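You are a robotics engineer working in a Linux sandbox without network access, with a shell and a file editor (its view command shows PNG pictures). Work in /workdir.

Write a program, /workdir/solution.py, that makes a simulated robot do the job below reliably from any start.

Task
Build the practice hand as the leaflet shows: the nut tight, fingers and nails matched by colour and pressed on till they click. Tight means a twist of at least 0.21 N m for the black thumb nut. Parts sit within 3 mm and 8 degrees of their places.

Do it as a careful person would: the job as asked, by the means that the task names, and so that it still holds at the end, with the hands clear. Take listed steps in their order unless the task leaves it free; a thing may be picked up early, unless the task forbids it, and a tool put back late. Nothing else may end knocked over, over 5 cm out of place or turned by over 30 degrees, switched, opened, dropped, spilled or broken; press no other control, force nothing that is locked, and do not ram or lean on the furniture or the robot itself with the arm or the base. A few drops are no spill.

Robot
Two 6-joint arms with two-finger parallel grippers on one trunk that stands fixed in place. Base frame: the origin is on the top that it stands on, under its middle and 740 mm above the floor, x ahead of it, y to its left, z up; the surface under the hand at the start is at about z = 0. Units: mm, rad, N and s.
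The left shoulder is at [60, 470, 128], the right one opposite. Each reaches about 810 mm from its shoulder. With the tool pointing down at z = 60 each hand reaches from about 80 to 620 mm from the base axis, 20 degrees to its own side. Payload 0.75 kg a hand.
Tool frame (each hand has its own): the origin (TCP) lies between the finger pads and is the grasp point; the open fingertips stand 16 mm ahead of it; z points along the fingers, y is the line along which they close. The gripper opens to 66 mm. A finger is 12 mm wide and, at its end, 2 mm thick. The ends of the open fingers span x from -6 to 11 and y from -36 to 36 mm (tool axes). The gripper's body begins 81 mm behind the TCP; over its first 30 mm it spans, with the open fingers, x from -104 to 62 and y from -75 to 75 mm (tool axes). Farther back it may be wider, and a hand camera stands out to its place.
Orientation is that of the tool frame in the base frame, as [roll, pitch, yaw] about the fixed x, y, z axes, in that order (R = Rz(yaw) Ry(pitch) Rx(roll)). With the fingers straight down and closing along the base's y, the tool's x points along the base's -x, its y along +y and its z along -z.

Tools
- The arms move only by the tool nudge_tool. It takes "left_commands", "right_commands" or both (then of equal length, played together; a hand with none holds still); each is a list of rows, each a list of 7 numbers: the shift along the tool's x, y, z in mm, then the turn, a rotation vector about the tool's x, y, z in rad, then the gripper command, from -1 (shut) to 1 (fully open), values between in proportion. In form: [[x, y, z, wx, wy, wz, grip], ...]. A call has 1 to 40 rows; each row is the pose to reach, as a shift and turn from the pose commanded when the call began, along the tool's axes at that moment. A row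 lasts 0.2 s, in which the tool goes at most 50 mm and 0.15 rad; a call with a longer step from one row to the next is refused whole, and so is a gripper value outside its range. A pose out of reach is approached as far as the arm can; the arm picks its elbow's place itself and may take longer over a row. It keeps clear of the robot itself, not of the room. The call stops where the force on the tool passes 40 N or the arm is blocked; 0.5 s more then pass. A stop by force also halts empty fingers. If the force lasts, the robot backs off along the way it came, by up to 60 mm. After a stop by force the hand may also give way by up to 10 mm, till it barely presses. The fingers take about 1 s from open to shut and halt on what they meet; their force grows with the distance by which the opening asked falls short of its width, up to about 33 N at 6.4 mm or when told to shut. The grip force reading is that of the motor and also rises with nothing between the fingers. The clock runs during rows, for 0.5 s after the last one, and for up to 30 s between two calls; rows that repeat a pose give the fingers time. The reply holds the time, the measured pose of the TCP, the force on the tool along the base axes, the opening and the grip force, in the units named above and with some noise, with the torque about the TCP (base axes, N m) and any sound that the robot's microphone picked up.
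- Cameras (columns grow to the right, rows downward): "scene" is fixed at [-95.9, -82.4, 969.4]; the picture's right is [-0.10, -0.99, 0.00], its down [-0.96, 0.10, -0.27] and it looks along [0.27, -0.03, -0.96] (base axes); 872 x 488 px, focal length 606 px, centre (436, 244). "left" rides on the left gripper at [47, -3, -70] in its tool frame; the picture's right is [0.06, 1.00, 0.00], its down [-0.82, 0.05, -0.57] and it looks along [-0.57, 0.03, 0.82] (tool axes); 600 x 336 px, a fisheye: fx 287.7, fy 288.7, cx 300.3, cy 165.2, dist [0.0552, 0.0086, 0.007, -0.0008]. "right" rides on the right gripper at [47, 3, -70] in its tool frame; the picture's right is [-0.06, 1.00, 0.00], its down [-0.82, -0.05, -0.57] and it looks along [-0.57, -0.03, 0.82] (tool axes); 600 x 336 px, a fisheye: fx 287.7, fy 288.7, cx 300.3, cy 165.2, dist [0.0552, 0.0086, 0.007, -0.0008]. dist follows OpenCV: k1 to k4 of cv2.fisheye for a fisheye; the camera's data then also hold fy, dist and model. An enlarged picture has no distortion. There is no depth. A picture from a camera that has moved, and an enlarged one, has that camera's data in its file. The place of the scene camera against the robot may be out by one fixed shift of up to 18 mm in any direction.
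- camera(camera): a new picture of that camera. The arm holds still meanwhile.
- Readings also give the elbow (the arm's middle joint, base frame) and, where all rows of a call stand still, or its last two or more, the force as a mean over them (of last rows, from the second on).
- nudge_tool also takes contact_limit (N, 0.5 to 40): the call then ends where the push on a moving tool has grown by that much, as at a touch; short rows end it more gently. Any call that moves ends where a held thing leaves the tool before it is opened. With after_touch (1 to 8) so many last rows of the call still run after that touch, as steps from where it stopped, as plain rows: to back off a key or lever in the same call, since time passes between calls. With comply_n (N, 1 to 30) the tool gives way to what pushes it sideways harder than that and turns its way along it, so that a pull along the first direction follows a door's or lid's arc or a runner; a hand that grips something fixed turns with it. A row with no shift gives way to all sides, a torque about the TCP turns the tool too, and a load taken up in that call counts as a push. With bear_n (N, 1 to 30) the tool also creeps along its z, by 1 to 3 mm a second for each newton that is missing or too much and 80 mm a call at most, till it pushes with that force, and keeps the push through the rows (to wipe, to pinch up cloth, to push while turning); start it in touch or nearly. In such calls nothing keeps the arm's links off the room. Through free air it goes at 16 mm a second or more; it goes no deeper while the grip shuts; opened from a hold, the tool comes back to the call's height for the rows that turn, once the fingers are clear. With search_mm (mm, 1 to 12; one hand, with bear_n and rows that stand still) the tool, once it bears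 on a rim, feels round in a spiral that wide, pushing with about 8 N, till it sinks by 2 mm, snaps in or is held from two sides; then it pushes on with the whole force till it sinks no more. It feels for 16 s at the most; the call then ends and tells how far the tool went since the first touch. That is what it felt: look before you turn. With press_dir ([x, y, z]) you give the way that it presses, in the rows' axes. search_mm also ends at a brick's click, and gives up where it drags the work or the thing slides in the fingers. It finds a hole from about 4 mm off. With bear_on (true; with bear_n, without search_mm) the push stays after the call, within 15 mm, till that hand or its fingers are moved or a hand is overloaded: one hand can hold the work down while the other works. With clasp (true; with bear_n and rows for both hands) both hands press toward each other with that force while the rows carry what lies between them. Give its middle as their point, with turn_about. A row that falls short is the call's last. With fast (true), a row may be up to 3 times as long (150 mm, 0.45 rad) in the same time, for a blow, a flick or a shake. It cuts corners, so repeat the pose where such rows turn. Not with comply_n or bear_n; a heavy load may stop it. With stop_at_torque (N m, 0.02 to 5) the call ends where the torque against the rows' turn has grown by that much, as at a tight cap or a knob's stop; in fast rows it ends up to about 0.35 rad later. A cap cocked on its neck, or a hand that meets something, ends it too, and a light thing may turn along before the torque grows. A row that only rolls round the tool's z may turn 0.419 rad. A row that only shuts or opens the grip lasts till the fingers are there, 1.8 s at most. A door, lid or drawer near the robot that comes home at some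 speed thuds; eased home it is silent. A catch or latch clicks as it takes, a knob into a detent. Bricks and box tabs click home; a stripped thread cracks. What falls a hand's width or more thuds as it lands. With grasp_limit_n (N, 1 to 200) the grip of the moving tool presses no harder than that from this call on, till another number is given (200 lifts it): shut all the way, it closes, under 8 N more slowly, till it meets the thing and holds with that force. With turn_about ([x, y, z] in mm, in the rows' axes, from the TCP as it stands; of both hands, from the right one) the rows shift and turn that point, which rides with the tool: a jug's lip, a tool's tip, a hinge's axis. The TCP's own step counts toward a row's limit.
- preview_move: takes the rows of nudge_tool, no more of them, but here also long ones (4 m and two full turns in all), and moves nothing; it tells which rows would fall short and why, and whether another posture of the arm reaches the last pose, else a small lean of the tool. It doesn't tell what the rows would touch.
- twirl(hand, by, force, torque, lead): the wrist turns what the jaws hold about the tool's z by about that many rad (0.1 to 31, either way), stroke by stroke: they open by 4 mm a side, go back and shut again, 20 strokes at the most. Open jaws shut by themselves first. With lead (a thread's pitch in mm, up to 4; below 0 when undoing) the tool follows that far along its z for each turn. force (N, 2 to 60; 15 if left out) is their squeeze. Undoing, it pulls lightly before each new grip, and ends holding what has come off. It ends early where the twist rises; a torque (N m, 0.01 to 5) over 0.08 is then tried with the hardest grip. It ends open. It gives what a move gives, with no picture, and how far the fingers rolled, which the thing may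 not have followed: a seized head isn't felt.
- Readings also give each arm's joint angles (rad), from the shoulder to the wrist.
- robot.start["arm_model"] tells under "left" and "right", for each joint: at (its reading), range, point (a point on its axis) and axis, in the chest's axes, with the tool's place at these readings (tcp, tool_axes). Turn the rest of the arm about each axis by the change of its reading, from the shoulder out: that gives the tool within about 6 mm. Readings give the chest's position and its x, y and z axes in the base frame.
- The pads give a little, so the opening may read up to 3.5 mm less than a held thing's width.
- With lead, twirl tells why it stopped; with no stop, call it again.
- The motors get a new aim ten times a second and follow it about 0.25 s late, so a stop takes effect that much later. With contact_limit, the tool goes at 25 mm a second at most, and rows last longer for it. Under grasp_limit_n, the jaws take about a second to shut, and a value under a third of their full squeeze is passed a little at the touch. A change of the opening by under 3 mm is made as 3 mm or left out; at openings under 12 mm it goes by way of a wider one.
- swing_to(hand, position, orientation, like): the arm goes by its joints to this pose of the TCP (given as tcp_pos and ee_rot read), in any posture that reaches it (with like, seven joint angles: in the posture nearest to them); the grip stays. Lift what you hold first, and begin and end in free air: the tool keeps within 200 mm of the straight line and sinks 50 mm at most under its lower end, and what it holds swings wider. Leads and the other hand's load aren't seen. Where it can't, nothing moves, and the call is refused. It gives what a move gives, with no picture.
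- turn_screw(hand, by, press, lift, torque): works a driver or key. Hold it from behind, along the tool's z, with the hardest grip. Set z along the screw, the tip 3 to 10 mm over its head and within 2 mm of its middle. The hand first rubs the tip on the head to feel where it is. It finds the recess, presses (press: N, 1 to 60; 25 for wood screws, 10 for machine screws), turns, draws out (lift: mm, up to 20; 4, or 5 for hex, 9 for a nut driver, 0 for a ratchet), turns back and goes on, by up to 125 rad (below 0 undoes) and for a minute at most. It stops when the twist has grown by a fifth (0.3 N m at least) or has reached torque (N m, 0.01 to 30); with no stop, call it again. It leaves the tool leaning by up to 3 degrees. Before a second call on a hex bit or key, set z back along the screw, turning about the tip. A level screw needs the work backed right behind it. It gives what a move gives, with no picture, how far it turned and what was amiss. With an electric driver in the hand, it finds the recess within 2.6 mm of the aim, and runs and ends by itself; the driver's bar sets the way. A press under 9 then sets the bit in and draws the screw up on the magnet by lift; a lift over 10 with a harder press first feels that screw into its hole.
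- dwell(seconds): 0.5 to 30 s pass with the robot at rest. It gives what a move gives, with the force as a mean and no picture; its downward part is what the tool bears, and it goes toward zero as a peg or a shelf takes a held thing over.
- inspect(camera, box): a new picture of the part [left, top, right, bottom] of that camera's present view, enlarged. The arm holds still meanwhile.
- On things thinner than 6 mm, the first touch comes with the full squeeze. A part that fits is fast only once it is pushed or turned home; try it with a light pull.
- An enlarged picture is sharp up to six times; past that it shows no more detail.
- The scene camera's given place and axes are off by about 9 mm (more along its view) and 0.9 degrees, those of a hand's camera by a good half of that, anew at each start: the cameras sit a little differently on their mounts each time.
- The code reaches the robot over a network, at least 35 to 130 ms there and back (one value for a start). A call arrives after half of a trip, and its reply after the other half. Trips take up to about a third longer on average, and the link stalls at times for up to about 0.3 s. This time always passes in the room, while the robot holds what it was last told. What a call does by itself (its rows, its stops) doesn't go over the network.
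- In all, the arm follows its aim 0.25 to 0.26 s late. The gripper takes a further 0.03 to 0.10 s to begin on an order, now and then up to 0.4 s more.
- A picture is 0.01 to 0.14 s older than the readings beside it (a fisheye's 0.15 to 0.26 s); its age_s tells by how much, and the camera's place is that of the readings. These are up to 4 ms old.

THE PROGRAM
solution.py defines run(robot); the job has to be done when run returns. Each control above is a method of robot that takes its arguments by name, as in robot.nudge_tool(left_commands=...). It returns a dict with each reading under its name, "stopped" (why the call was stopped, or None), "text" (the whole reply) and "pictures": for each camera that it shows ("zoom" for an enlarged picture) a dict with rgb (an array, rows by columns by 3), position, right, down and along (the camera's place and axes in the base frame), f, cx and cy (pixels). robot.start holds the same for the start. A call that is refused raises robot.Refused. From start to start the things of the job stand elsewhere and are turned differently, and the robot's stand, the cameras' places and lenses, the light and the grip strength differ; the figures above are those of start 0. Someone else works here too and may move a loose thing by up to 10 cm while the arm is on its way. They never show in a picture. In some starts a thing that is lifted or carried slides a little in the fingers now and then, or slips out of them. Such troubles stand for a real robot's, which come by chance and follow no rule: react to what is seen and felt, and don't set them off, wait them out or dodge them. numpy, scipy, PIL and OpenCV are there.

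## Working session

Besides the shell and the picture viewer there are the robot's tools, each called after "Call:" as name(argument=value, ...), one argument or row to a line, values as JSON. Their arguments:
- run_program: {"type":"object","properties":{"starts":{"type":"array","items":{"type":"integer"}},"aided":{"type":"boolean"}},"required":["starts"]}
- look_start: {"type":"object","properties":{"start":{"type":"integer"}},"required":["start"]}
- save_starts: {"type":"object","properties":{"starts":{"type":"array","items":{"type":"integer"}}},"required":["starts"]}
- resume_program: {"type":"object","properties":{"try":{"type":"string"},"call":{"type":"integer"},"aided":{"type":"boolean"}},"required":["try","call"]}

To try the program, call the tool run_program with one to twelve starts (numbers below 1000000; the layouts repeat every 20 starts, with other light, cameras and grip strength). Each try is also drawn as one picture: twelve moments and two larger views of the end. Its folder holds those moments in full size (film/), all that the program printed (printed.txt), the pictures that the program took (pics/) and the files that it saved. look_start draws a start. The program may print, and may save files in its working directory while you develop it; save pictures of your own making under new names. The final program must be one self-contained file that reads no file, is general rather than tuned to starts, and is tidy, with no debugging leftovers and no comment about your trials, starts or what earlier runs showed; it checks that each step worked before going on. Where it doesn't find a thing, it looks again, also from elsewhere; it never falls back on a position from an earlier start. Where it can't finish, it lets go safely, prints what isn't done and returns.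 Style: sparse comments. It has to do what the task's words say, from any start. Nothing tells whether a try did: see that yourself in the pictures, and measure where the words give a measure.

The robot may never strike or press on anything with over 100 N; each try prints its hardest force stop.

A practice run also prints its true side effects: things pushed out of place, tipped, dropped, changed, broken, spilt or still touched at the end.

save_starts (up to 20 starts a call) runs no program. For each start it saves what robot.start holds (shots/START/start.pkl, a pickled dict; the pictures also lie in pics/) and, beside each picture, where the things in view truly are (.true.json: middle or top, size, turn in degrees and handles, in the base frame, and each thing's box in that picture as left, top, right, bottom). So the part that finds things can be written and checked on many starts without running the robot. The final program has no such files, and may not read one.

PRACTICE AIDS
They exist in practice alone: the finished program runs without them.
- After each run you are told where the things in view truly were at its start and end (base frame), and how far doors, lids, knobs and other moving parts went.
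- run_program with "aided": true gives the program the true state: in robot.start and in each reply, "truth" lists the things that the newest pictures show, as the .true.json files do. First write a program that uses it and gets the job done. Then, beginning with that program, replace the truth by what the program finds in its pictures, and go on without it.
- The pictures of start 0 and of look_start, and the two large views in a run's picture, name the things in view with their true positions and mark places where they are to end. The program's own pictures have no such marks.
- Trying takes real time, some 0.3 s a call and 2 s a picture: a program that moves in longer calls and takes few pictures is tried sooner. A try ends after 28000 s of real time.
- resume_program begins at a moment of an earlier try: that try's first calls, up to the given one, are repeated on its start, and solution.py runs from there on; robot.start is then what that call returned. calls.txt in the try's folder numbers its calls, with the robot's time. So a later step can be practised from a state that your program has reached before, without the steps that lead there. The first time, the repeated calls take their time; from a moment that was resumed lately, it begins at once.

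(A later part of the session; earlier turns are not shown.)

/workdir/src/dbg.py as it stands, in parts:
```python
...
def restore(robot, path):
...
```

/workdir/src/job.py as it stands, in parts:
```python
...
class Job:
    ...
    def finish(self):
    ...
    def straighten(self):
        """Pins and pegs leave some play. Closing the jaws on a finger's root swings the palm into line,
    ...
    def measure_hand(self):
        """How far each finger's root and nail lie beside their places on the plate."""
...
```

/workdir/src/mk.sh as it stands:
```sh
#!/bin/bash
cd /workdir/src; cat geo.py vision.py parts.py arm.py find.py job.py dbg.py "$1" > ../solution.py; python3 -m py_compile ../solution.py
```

Call:
run_program(
  starts=[16],
)

```text
start 16: the program ran to its end; ended at 421 s after 175 calls; force stops 0; side effects: none; picture: runs/052_start16/film.png
truly, at the start (base frame, mm): black trainer plate middle [233.0, -40.0, 44.0], turned -90.0 degrees; pink wrist block middle [76.0, 157.0, 15.0], turned -33.0 degrees; practice palm middle [277.0, 180.0, 19.0], turned -90.0 degrees; wrist washer middle [235.0, 95.0, 17.0], turned -90.0 degrees; black thumb nut middle [165.0, 95.0, 16.0], turned -90.0 degrees; practice thumb middle [287.0, -197.0, 16.0], turned 58.0 degrees; index finger middle [108.0, -206.0, 16.0], turned 158.0 degrees; middle finger middle [399.0, -250.0, 9.0], turned -98.0 degrees; ring finger middle [183.0, -207.0, 16.0], turned -8.0 degrees; little finger middle [235.0, -198.0, 16.0], turned -24.0 degrees; blue false nail middle [184.0, -302.0, 22.0], turned 58.0 degrees; green false nail middle [338.0, -302.0, 22.0], turned 24.0 degrees; yellow false nail middle [235.0, -301.0, 22.0], turned 8.0 degrees; orange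 false nail middle [288.0, -301.0, 22.0], turned -8.0 degrees; pink false nail middle [132.0, -302.0, 22.0], turned -24.0 degrees; teal face towel middle [375.0, 419.0, 22.0], its own corners [[468.0, 492.0, 5.0], [379.0, 391.0, 3.0], [439.0, 387.0, 14.0], [277.0, 532.0, 3.0]], 24% lying open
truly, at the end (base frame, mm): black trainer plate middle [233.0, -40.0, 44.0], turned -90.0 degrees; pink wrist block middle [76.0, 157.0, 15.0], turned -33.0 degrees; practice palm middle [293.0, 182.0, 19.0], turned -92.0 degrees; wrist washer middle [235.0, 95.0, 17.0], turned -90.0 degrees; black thumb nut middle [165.0, 95.0, 16.0], turned -90.0 degrees; practice thumb middle [287.0, -197.0, 16.0], turned 58.0 degrees; index finger middle [108.0, -205.0, 16.0], turned 158.0 degrees; middle finger middle [197.0, 170.0, 16.0], turned 8.0 degrees; ring finger middle [183.0, -207.0, 16.0], turned -8.0 degrees; little finger middle [235.0, -198.0, 16.0], turned -24.0 degrees; blue false nail middle [184.0, -302.0, 22.0], turned 58.0 degrees; green false nail middle [338.0, -301.0, 22.0], turned 24.0 degrees; yellow false nail middle [235.0, -300.0, 22.0], turned 8.0 degrees; orange false nail middle [288.0, -300.0, 22.0], turned -8.0 degrees; pink false nail middle [132.0, -301.0, 22.0], turned -24.0 degrees; teal face towel middle [375.0, 419.0, 22.0], its own corners [[468.0, 492.0, 5.0], [379.0, 391.0, 3.0], [439.0, 387.0, 14.0], [277.0, 532.0, 3.0]], 24% lying open
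```

```bash
cd /workdir/runs/052_start16; cat printed.txt; tail -n +24 notes.txt | cut -c1-220
```

```text
== ready call 37 cpu 12 wall 78 [-0.32 -0.07  0.19  0.26 -0.02 -0.11] [ 0.43 -0.13 -0.85  0.28  0.34 -0.32]
  ov- search yellow finger floor 8 (array([251.19, 184.88,  17.08]), 20.3, 0.0, 0, 0.56, 'yellow')
  ov- search yellow finger rolled floor 8 (array([ 402.14, -260.6 ,   15.92]), 77.7, 85.4, 85, 0.76, False)
  grip left -2.03 [17.2  15.34 12.86] 73 0
  grip right 0.89 [17.2  15.95  9.58] 85 0
  grip right 0.89 [17.2  15.95  9.58] 85 0
  ov1 search yellow finger floor 7 None
  ov2 search yellow finger floor 0 None
  ov3 search yellow finger floor 18 None
  ov4 search yellow finger floor 7 None
  ov5 search yellow finger floor 0 None
  ov6 search yellow finger floor 18 None
  ov7 search yellow finger rolled floor 7 (array([ 406.64, -263.65,    8.38]), 77.9, 89.6, 90, 0.98, False)
  grip right 0.78 [17.2  15.78  5.65] 100 0
  ov8 yellow finger 0.95 d [ 0.17  0.96  0.64  0.09 -0.17  1.44] edge 122/129
  settle True 2 [ 0.43 -0.17] [-0.02  0.19 -0.36] [[-2, -32, -13, -5, -5, -2], [4, -3, 4, 2, 7, 3]]
    sink [ 405.92 -276.42   11.52] [2.7 1.7 5.6] 29.9
    sink [ 405.83 -276.53   10.52] [2.2 1.5 5.9] 29.9
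  descend [0.08 0.24]
pick True yellow finger 14.5 roll 89.62618725336732 tool tilt 9.966506113419557
  settle False 6 [ 1.95 17.09] [ 1.17 -0.23  0.22] [[-11, -28, -10, -14, 1, -2], [-3, 20, 10, -10, 10, 3]]
    sink [237.82 190.52  39.66] [-5.3 -8.5 30.2] 14.5
    sink [239.14 193.59  39.49] [ -4.8 -12.   35.5] 14.5
  descend [ 8.62 21.5 ]
rolled yellow finger [-66.95 240.     8.     0.     0.   180.  ]
  # 73 preview_move left hand would fall short: row 10, 11, 12, 13 (row 10: the arm would meet the other arm; short by 41.0 mm and 0.0 rad; no clear posture reaches the last pose from here; it does with the tool turned b
  grip left 0.99 [14.8  0.  24.5] 0 0
  grip right -2.12 [14.8  0.  24.5] 0 0
  grip left 0.99 [14.8  0.  24.5] 0 0
  ov9 search yellow finger floor 8 (array([270.1 , 157.64,   6.23]), -7.5, 17.0, 17, 0.65, 'yellow')
  ov10 search yellow finger floor 0 (array([270.27, 158.51,   6.89]), -12.4, 25.4, 23, 0.63, 'yellow')
  ov11 search yellow finger floor 18 (array([218.65, 184.12,  12.19]), 141.6, 25.3, -25, 0.56, 'yellow')
  ov12 search yellow finger floor 30 (array([269.79, 184.17,  30.54]), 37.2, 16.8, 11, 0.56, 'yellow')
  ov13 search yellow finger floor 42 (array([226.7 , 186.92,  31.15]), 151.8, 33.3, -27, 0.48, 'yellow')
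  ov14 search yellow finger floor 54 None
  ov15 search yellow finger floor 62 None
  grip left 0.89 [14.8  0.  24.5] 0 0
  ov16 yellow finger 0.06 d [-2.5   3.31 -0.87 -0.    0.08 -1.93] dot 6/24 slot 1/26 edge 4/129
pick False yellow finger 27.5 roll 0.0 tool tilt 16.39464286938028
  grip left 0.91 [14.8  0.  24.5] 0 0
  grip right -2.2 [14.8  0.  24.5] 0 0
  grip left 0.91 [14.8  0.  24.5] 0 0
  ov17 search yellow finger floor -2 None
  ov18 search yellow finger floor 8 (array([253.01, 160.65,  12.82]), -10.2, 9.7, 0, 0.54, 'yellow')
  ov19 search yellow finger floor 18 None
  ov20 search yellow finger floor 30 None
  ov21 search yellow finger floor 42 None
  ov22 search yellow finger floor 54 None
  ov23 search yellow finger floor 62 None
  ov24 search yellow finger floor -2 None
  ov25 search yellow finger floor 8 None
  ov26 search yellow finger floor 18 None
  ov27 search yellow finger floor 30 None
  ov28 search yellow finger floor 42 None
  ov29 search yellow finger floor 54 None
  ov30 search yellow finger floor 62 (array([237.98, 129.88,  83.4 ]), -87.6, 21.2, -4, 0.46, 'yellow')
  ov31 search yellow finger rolled floor -2 (array([218.33, 184.58,  25.63]), 114.5, 82.6, 82, 0.75, False)
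  ov32 search yellow finger rolled floor 8 (array([221.49, 179.84,  31.41]), 123.0, 79.9, 79, 0.84, False)
  ov33 search yellow finger rolled floor 18 (array([212.04, 193.91,  13.89]), 99.5, 84.2, 83, 0.59, False)
  grip left 1.23 [17.2  13.15 17.41] 55 0
  ov34 yellow finger 0.85 d [ 0.09  0.22 -2.73 -0.18 -0.03 -1.44] dot 17/24 slot 26/26 edge 108/127
  settle True 3 [ 0.46 -0.03] [ 0.03 -0.03  0.06] [[1, -30, -13, -1, 2, -6], [5, 6, -3, 5, 9, 2]]
    sink [229.42 169.37  37.82] [1.  1.  8.4] 29.9
    sink [229.78 168.8   37.63] [ 1.1  1.2 11.7] 29.6
    sink [229.97 168.81  37.48] [-0.9  3.9 11.1] 29.3
    sink [229.98 168.83  37.46] [-2.1  4.5 14.5] 29.3
  descend [1.37 2.24]
pick True yellow finger 14.5 roll 78.99434678991217 tool tilt 31.486440459795045
  settle True 3 [0.7  2.11] [-0.08  0.   -0.15] [[-2, -28, -8, -5, -11, -4], [3, 9, 4, 3, 2, 6]]
    sink [193.88 167.86  24.92] [ 3.1  1.2 25.5] 14.2
  descend [0.78 7.22]
rolled yellow finger [-130.    243.05    8.     -0.     -0.    -90.  ]
  grip left 0.99 [14.8  0.  24.5] 0 0
  grip right -1.62 [21.07  0.   21.98] 24 0
  grip left 0.99 [14.8  0.  24.5] 0 0
  ov35 search yellow finger floor 8 (array([224.38, 139.71,  30.31]), -101.2, 28.5, -16, 0.51, 'yellow')
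  ov36 search yellow finger floor 0 (array([210.85, 144.44,   9.54]), -136.2, 12.6, -4, 0.5, 'yellow')
  ov37 search yellow finger floor 18 (array([225.74, 138.94,  27.24]), -97.9, 25.7, -18, 0.45, 'yellow')
  ov38 search yellow finger floor 30 (array([207.34, 151.6 ,  22.59]), -121.7, 18.9, -15, 0.46, 'yellow')
  ov39 search yellow finger floor 42 None
  ov40 search yellow finger floor 54 (array([220.77, 164.96,  42.93]), -88.4, 33.2, 12, 0.48, 'yellow')
  ov41 search yellow finger floor 62 None
  ov42 search yellow finger floor 8 (array([243.88, 145.64,  -0.93]), -62.3, 25.3, -4, 0.47, 'yellow')
  ov43 search yellow finger floor 0 (array([268.07, 183.31,  13.34]), 21.8, 36.6, -5, 0.47, 'yellow')
  ov44 search yellow finger floor 18 (array([240.14, 145.86,  16.81]), -59.8, 24.2, -3, 0.55, 'yellow')
  ov45 search yellow finger floor 30 (array([255.03, 187.47,  36.2 ]), 30.7, 10.8, 6, 0.58, 'yellow')
  ov46 search yellow finger floor 42 (array([252.86, 189.52,  31.06]), 36.9, 0.1, 0, 0.46, 'yellow')
  ov47 search yellow finger floor 54 None
  ov48 search yellow finger floor 62 None
  ov49 search yellow finger rolled floor 8 (array([182.48, 152.42,  16.66]), -91.1, 88.8, 89, 1.0, False)
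  grip left 1.27 [22.8  14.48 15.1 ] 65 0
  ov50 yellow finger 0.90 d [ 0.01  0.19 -1.65  0.01  0.35 -0.08] dot 20/24 slot 25/26 edge 113/126
  settle True 1 [ 0.18 -1.01] [-0.07  0.05  0.03] [[0, -31, -10, -4, 0, 0], [4, 4, -1, 3, 8, 8]]
    sink [184.15 166.84  16.82] [-0.2  3.7  3.4] 30.4
  descend [ 1.94 -0.06]
pick True yellow finger 14.5 roll 88.84166375628463 tool tilt 24.13035832295879
  settle True 3 [0.84 1.07] [ 0.11 -0.    0.03] [[-2, -31, -8, -7, -4, 2], [3, 3, 3, 1, 6, 12]]
    sink [194.14 167.88  23.93] [ 0.6  2.4 22.4] 14.5
  descend [0.94 6.21]
rolled yellow finger [-130.    243.05    8.     -0.     -0.    -90.  ]
  grip left 1.0 [14.8  0.  24.5] 0 0
  grip right -1.62 [21.07  0.   21.98] 24 0
  grip left 1.0 [14.8  0.  24.5] 0 0
  ov51 search yellow finger floor 8 (array([203.44, 154.19,  16.34]), -89.9, 0.2, 0, 1.0, 'yellow')
  grip left 1.0 [14.8  0.  24.5] 0 0
  ov52 yellow finger 0.95 d [-0.08 -0.28  0.55 -0.01  0.24 -0.  ] dot 24/24 slot 26/26 edge 122/131
  settle True 1 [ 0.56 -0.6 ] [-0.29  0.23 -0.1 ] [[-4, -31, -12, -6, 0, -2], [2, 4, -3, 3, 8, 9]]
    sink [202.86 174.76  18.94] [ 1.3 -1.3  5.8] 30.4
    sink [202.6  175.27  17.24] [ 0.4 -1.7  5.9] 30.4
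  descend [1.63 0.07]
  ov53 yellow finger 0.94 d [0.23 0.07 0.01 0.03 0.24 1.19] dot 24/24 slot 26/26 edge 102/112
picked yellow finger left width 16.5 tip in part [11.04 -0.07  8.63] tilt 0.3 camera x -1.0
== end call 159 cpu 64 wall 483 [-0.21  0.12  0.32  0.29 -0.12  0.06] [ 0.29 -0.14 -0.94  0.19  0.23 -0.43]
put_back yellow finger [ 0.91 -0.16 -0.07  0.03  0.29  1.19]
  settle True 4 [0.84 0.35] [-0.08 -0.07 -0.17] [[-2, -33, -9, -3, -4, -7], [3, 0, 1, 5, 6, 2]]
    sink [203.81 175.94  18.92] [ 0.1 -1.6  5.1] 16.5
    sink [203.71 175.91  17.51] [ 0.6 -2.5  4.8] 16.5
  descend [0.76 0.25]
```

View /workdir/runs/052_start16/film.png

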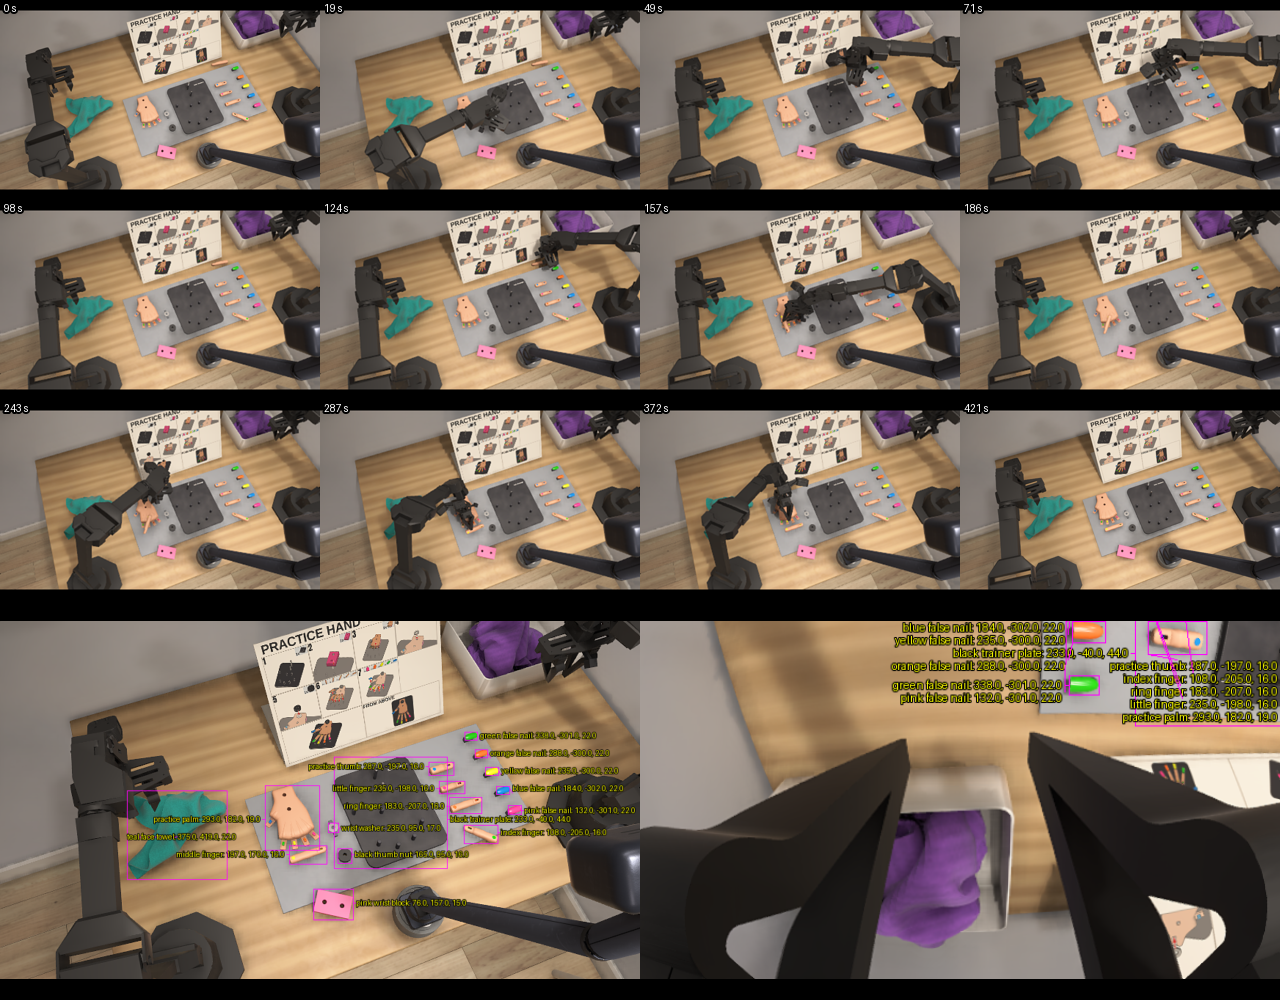

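```bash
cd /workdir/runs; for s in 2 5 13 15; do grep "== end" 051_start$s/notes.txt; tail -2 051_start$s/calls.txt | cut -c1-200; done; cd ../src; cat > t_str.py <<'EOF'
def test(robot):
    job = restore(robot, '/workdir/runs/051_start5/st_end.pkl')
    try: job.straighten()
    except Trouble as t: print(t)
    job.finish()
    job.measure_hand()
EOF
./mk.sh t_str.py; cat ../dev/pyaw.py
```

```text
== end call 957 cpu 173 wall 3421 [ 0.28 -0.06  0.13  0.28 -0.16 -0.08] [-0.19 -0.35 -0.54  0.26  0.1  -0.09]
962 1729.9 s nudge_tool
963 1731.0 s nudge_tool
== end call 1102 cpu 161 wall 4004 [ 0.52  0.01  0.19  0.29 -0.16 -0.22] [-0.01 -0.39 -0.46  0.26  0.09  0.04]
1107 2062.1 s nudge_tool
1108 2063.3 s nudge_tool
== end call 967 cpu 146 wall 3429 [-0.22 -0.31  0.39  0.21 -0.05 -0.04] [-0.36  0.36 -0.87  0.22  0.25 -0.32]
972 1878.7 s nudge_tool
973 1879.9 s nudge_tool
== end call 975 cpu 171 wall 3574 [-0.09 -0.2   0.07  0.31 -0.15 -0.14] [-0.14  0.25 -0.66  0.23  0.12 -0.28]
980 1827.6 s nudge_tool
981 1828.8 s nudge_tool
import sys
exec(open('/workdir/dev/off.py').read())
for run in sys.argv[1:]:
    V,S=looks(run,f'{run}/st_end.pkl')
    sts=sorted((pickle.load(open(f,'rb')) for f in glob.glob(f'/workdir/runs/{run}/st_*.pkl')),key=lambda s:s['n'])
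    print('---',run)
    for a,b in zip(sts[2:],sts[3:]):
        out=[]
        for o in V:
            if a['n']<o['call']<=b['n'] and len(o['pics'])>1:
                built=[(BY[k].features,b['at']['plate']@T) for k,T in b['built'].items() if k not in('plate',)]
                v=o['view']
                p=fit(v.behind(built),PLATE.features,b['at']['plate'],(3,3,2,.5,.5,2),3,pivot=PLATE.middle)
                rest=[(BY[k].features,b['at']['plate']@T) for k,T in b['built'].items() if k not in('palm','pink block')]
                m=fit(v.behind(rest),PALM.features,b['at']['plate']@b['built']['palm'],(3,3,2,.5,.5,2),2,pivot=PALM.middle)
                if p.count()>60 and m.count()>60 and p.share()>.45: out.append(round(yaw_of(inv(p.T)@m.T)/DEG,1))
        print(a['n'],a['todo'][0] if a['todo'] else '',out)
```

Call:
resume_program(
  try="051_start5",
  call=1102,
)

```text
start 5: the program ran to its end; ended at 2380 s after 130 calls; force stops 0; side effects: none; picture: runs/053_start5/film.png
truly, at the start (base frame, mm): black trainer plate middle [232.0, -40.0, 44.0], turned -90.0 degrees; pink wrist block middle [99.0, 229.0, 18.0], turned 35.0 degrees; practice palm middle [278.0, 180.0, 19.0], turned -90.0 degrees; wrist washer middle [235.0, 95.0, 17.0], turned -90.0 degrees; black thumb nut middle [85.0, 91.0, 10.0], turned 29.0 degrees; practice thumb middle [287.0, -197.0, 16.0], turned 58.0 degrees; index finger middle [88.0, -199.0, 14.0], turned -171.0 degrees; middle finger middle [340.0, -210.0, 16.0], turned 8.0 degrees; ring finger middle [183.0, -207.0, 16.0], turned -8.0 degrees; little finger middle [235.0, -198.0, 16.0], turned -24.0 degrees; blue false nail middle [184.0, -302.0, 22.0], turned 58.0 degrees; green false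 nail middle [338.0, -302.0, 22.0], turned 24.0 degrees; yellow false nail middle [235.0, -301.0, 22.0], turned 8.0 degrees; orange false nail middle [287.0, -301.0, 22.0], turned -8.0 degrees; pink false nail middle [132.0, -302.0, 22.0], turned -24.0 degrees; teal face towel middle [375.0, 419.0, 22.0], its own corners [[468.0, 491.0, 5.0], [379.0, 390.0, 3.0], [439.0, 387.0, 14.0], [277.0, 532.0, 3.0]], 24% lying open
truly, at the end (base frame, mm): black trainer plate middle [232.0, -41.0, 44.0], turned -90.0 degrees; pink wrist block middle [299.0, -41.0, 28.0], turned -90.0 degrees; practice palm middle [265.0, -33.0, 49.0], turned -90.0 degrees; wrist washer middle [317.0, -41.0, 61.0], turned -102.0 degrees; black thumb nut middle [317.0, -41.0, 69.0], turned 152.0 degrees; practice thumb middle [258.0, 23.0, 51.0], turned -86.0 degrees; index finger middle [185.0, 5.0, 50.0], turned -89.0 degrees; middle finger middle [172.0, -25.0, 50.0], turned -89.0 degrees; ring finger middle [175.0, -57.0, 50.0], turned -90.0 degrees; little finger middle [192.0, -86.0, 50.0], turned -86.0 degrees; blue false nail middle [241.0, 45.0, 55.0], turned -87.0 degrees; green false nail middle [154.0, 20.0, 55.0], turned -90.0 degrees; yellow false nail middle [134.0, -19.0, 54.0], turned -90.0 degrees; orange false nail middle [141.0, -62.0, 54.0], turned -90.0 degrees; pink false nail middle [169.0, -100.0, 54.0], turned -86.0 degrees; teal face towel middle [375.0, 419.0, 22.0], its own corners [[468.0, 491.0, 5.0], [379.0, 390.0, 3.0], [439.0, 387.0, 14.0], [277.0, 532.0, 3.0]], 24% lying open
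The fingers are on, but not all of them lie quite straight.
```

```bash
cd /workdir/runs/053_start5; cut -c1-200 notes.txt | grep -vE "sink"; cat printed.txt
```

```text
== straighten call 1102 cpu 2 wall 3310 [ 0.52  0.01  0.19  0.29 -0.16 -0.22] [-0.01 -0.39 -0.46  0.26  0.09  0.04]
  ov1 plate 0.78 d [-0.19 -0.03 -1.11 -0.52 -0.08 -0.44] edge 185/196 post 8/40 top 1/4 stud 30/31 pin 7/25
  ov2 asm 0.75 d [ 1.11 -0.05 -0.02  0.03  0.02  3.25] dot 24/24 edge 118/166
  ov3 asm 0.72 d [ 0.82  0.08 -0.05  0.03 -0.02  0.19] dot 20/24 edge 127/181
  ov4 asm 0.75 d [ 0.55 -0.3  -0.05 -0.01 -0.06  0.52] dot 21/24 edge 146/198
  ov5 asm 0.81 d [ 0.05 -0.37 -0.05 -0.05 -0.05  0.09] dot 22/24 edge 149/186
  ov6 asm 0.92 d [ 0.04 -0.08 -0.05 -0.   -0.02  4.56] dot 24/24 edge 145/160
hand roots [-0.05  0.08 -0.3  -0.37 -0.08] nails [ 2.47  0.27  0.33 -0.26  3.62]
  ov7 asm 0.76 d [-1.03  0.17  0.82  0.12 -0.16 -0.11] edge 492/674 post 22/24 tab 14/18 dot 93/96
  settle True 5 [0.73 0.77] [ 0.09  0.01 -0.09] [[-3, -28, -13, -1, -2, 2], [3, -5, 4, 4, 8, 6]]
  descend [ 1.49 -0.88]
  ov8 plate 0.82 d [ 0.99 -0.16 -1.48 -0.25  0.08  0.11] edge 185/197 post 5/28 top 0/1 stud 31/31 pin 9/25
  ov9 asm 0.75 d [ 0.94 -0.07 -0.02  0.03  0.01  3.23] dot 24/24 edge 118/166
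  ov10 asm 0.73 d [ 0.69  0.18 -0.05  0.04 -0.02  0.18] dot 20/24 edge 129/181
  ov11 asm 0.74 d [ 0.54 -0.19 -0.05  0.02 -0.05  0.51] dot 20/24 edge 145/198
  ov12 asm 0.78 d [ 0.07 -0.21 -0.06 -0.04 -0.06  0.09] dot 22/24 edge 142/186
  ov13 asm 0.92 d [ 0.06  0.02 -0.04 -0.01 -0.02  4.56] dot 24/24 edge 146/160
hand roots [-0.07  0.18 -0.19 -0.21  0.02] nails [ 2.43  0.36  0.42 -0.1   3.73]
  ov14 asm 0.78 d [-1.04  0.3   1.19  0.17 -0.12 -0.1 ] edge 497/665 post 21/24 tab 16/18 dot 90/96
  settle True 2 [0.28 0.39] [0.11 0.03 0.3 ] [[-2, -28, -12, -2, -1, 2], [4, -5, 4, 3, 9, 7]]
  descend [0.23 0.36]
  ov15 plate 0.82 d [ 0.95 -0.25 -1.52 -0.19  0.1   0.1 ] edge 186/197 post 5/28 top 1/2 stud 31/31 pin 9/25
  ov16 asm 0.75 d [ 0.92 -0.06 -0.02  0.03  0.01  3.2 ] dot 24/24 edge 118/166
  ov17 asm 0.74 d [ 0.67  0.16 -0.05  0.03 -0.02  0.2 ] dot 20/24 edge 131/181
  ov18 asm 0.76 d [ 0.52 -0.18 -0.05  0.01 -0.05  0.49] dot 19/24 edge 150/198
  ov19 asm 0.80 d [ 0.05 -0.19 -0.06 -0.04 -0.05  0.1 ] dot 22/24 edge 146/186
  ov20 asm 0.92 d [ 0.05  0.04 -0.04 -0.01 -0.02  4.56] dot 24/24 edge 146/160
hand roots [-0.06  0.16 -0.18 -0.19  0.04] nails [ 2.41  0.37  0.41 -0.07  3.74]
  ov21 asm 0.76 d [-0.74  0.5   1.24  0.17 -0.1  -0.11] edge 497/676 post 20/23 tab 13/17 dot 90/96
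  settle True 1 [0.41 0.38] [ 0.33 -0.26 -0.08] [[-4, -26, -14, -1, 0, 0], [2, -2, 1, 4, 10, 6]]
  descend [1.13 0.23]
  ov22 plate 0.83 d [ 0.6  -0.39 -1.34 -0.17  0.11  0.11] edge 187/197 post 7/26 top 0/2 stud 31/31 pin 8/25
  ov23 asm 0.75 d [ 0.89 -0.1  -0.01  0.03  0.01  3.28] dot 24/24 edge 118/166
  ov24 asm 0.75 d [ 0.68  0.22 -0.05  0.02 -0.02  0.13] dot 20/24 edge 133/181
  ov25 asm 0.73 d [ 0.51 -0.2  -0.05 -0.   -0.05  0.53] dot 20/24 edge 143/198
  ov26 asm 0.80 d [ 0.02 -0.22 -0.06 -0.04 -0.05  0.11] dot 22/24 edge 146/186
  ov27 asm 0.92 d [ 0.03  0.05 -0.04 -0.01 -0.02  4.53] dot 24/24 edge 145/160
hand roots [-0.1   0.22 -0.2  -0.22  0.05] nails [ 2.44  0.35  0.45 -0.09  3.72]
  ov28 asm 0.77 d [-1.03  0.25  1.38  0.17 -0.13 -0.08] edge 488/663 post 21/23 tab 16/17 dot 88/96
  settle True 2 [0.07 0.79] [-0.08 -0.05 -0.13] [[-3, -27, -13, -1, -2, 0], [2, -4, 3, 5, 8, 7]]
  descend [ 0.89 -1.34]
  ov29 plate 0.82 d [ 1.   -0.23 -1.75 -0.18  0.11  0.06] edge 188/197 post 6/29 top 1/2 stud 30/31 pin 9/25
  ov30 asm 0.75 d [ 0.95 -0.07 -0.02  0.03  0.01  3.22] dot 24/24 edge 118/166
  ov31 asm 0.73 d [ 0.63  0.15 -0.05  0.03 -0.02  0.21] dot 21/24 edge 128/181
  ov32 asm 0.73 d [ 0.52 -0.17 -0.05  0.02 -0.04  0.48] dot 19/24 edge 142/198
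  ov33 asm 0.78 d [ 0.05 -0.21 -0.06 -0.03 -0.05  0.12] dot 22/24 edge 142/186
  ov34 asm 0.92 d [ 0.05  0.04 -0.05 -0.01 -0.02  4.55] dot 24/24 edge 146/160
hand roots [-0.07  0.15 -0.17 -0.21  0.04] nails [ 2.42  0.37  0.41 -0.07  3.74]
  ov35 asm 0.76 d [-0.98  0.39  1.21  0.16 -0.12 -0.1 ] edge 485/671 post 21/24 tab 15/18 dot 90/96
  settle True 2 [ 0.34 -0.44] [-0.01  0.12  0.03] [[-1, -27, -15, -2, 0, 3], [2, -3, 1, 4, 9, 12]]
  descend [0.34 0.73]
  ov36 plate 0.81 d [ 0.86 -0.3  -1.43 -0.16  0.11  0.12] edge 184/197 post 5/26 top 1/2 stud 30/31 pin 9/25
  ov37 asm 0.75 d [ 0.9  -0.08 -0.02  0.04  0.01  3.22] dot 24/24 edge 118/166
  ov38 asm 0.75 d [ 0.66  0.11 -0.04  0.03 -0.02  0.23] dot 21/24 edge 132/181
  ov39 asm 0.74 d [ 0.48 -0.23 -0.04  0.01 -0.05  0.5 ] dot 20/24 edge 144/198
  ov40 asm 0.81 d [-0.   -0.21 -0.06 -0.03 -0.04  0.1 ] dot 22/24 edge 148/186
  ov41 asm 0.92 d [ 0.03  0.07 -0.04 -0.01 -0.02  4.5 ] dot 24/24 edge 145/160
hand roots [-0.08  0.11 -0.23 -0.21  0.07] nails [ 2.41  0.35  0.38 -0.09  3.72]
  ov42 asm 0.77 d [-1.14  0.39  1.41  0.19 -0.12 -0.09] edge 498/671 post 23/25 tab 15/18 dot 91/96
  settle True 3 [0.33 0.99] [-0.1  -0.03 -0.  ] [[-2, -27, -15, -2, -2, -2], [1, -4, 2, 3, 9, 7]]
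  descend [ 1.01 -0.54]
  ov43 plate 0.83 d [ 1.07 -0.33 -1.63 -0.17  0.13  0.07] edge 189/197 post 5/28 top 0/2 stud 31/31 pin 9/25
  ov44 asm 0.74 d [ 0.96 -0.16 -0.01  0.03  0.01  3.31] dot 24/24 edge 116/166
  ov45 asm 0.75 d [ 0.67  0.13 -0.05  0.03 -0.02  0.18] dot 21/24 edge 132/181
  ov46 asm 0.75 d [ 0.52 -0.27 -0.04  0.01 -0.04  0.52] dot 20/24 edge 147/198
  ov47 asm 0.78 d [ 0.02 -0.3  -0.06 -0.06 -0.05  0.16] dot 22/24 edge 141/186
  ov48 asm 0.93 d [ 0.01  0.04 -0.05 -0.   -0.01  4.53] dot 24/24 edge 148/160
hand roots [-0.16  0.13 -0.27 -0.3   0.04] nails [ 2.4   0.31  0.36 -0.11  3.71]
  ov49 asm 0.76 d [-1.05  0.13  1.33  0.17 -0.06 -0.13] edge 482/664 post 22/24 tab 14/18 dot 88/96
  settle True 1 [0.6  1.04] [-0.02  0.    0.23] [[-4, -27, -14, -2, -4, -2], [1, -3, 2, 3, 7, 4]]
  descend [ 1.01 -0.48]
== end call 1224 cpu 39 wall 3568 [ 0.52  0.01  0.19  0.29 -0.16 -0.22] [-0.01 -0.39 -0.46  0.26  0.09  0.05]
  ov50 plate 0.81 d [ 0.96  0.03 -1.36 -0.19  0.1   0.14] edge 187/197 post 3/29 top 0/2 stud 31/31 pin 9/25
  ov51 asm 0.75 d [ 0.97 -0.06 -0.02  0.04  0.01  3.27] dot 24/24 edge 118/166
  ov52 asm 0.74 d [ 0.68  0.11 -0.05  0.03 -0.02  0.22] dot 21/24 edge 130/181
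  ov53 asm 0.77 d [ 0.5  -0.22 -0.05 -0.01 -0.04  0.58] dot 20/24 edge 150/198
  ov54 asm 0.80 d [ 0.06 -0.2  -0.06 -0.03 -0.05  0.04] dot 24/24 edge 144/186
  ov55 asm 0.92 d [ 0.04 -0.01 -0.05 -0.   -0.02  4.53] dot 24/24 edge 146/160
hand roots [-0.06  0.11 -0.22 -0.2  -0.01] nails [ 2.47  0.34  0.48 -0.15  3.67]
The fingers are on, but not all of them lie quite straight.
```

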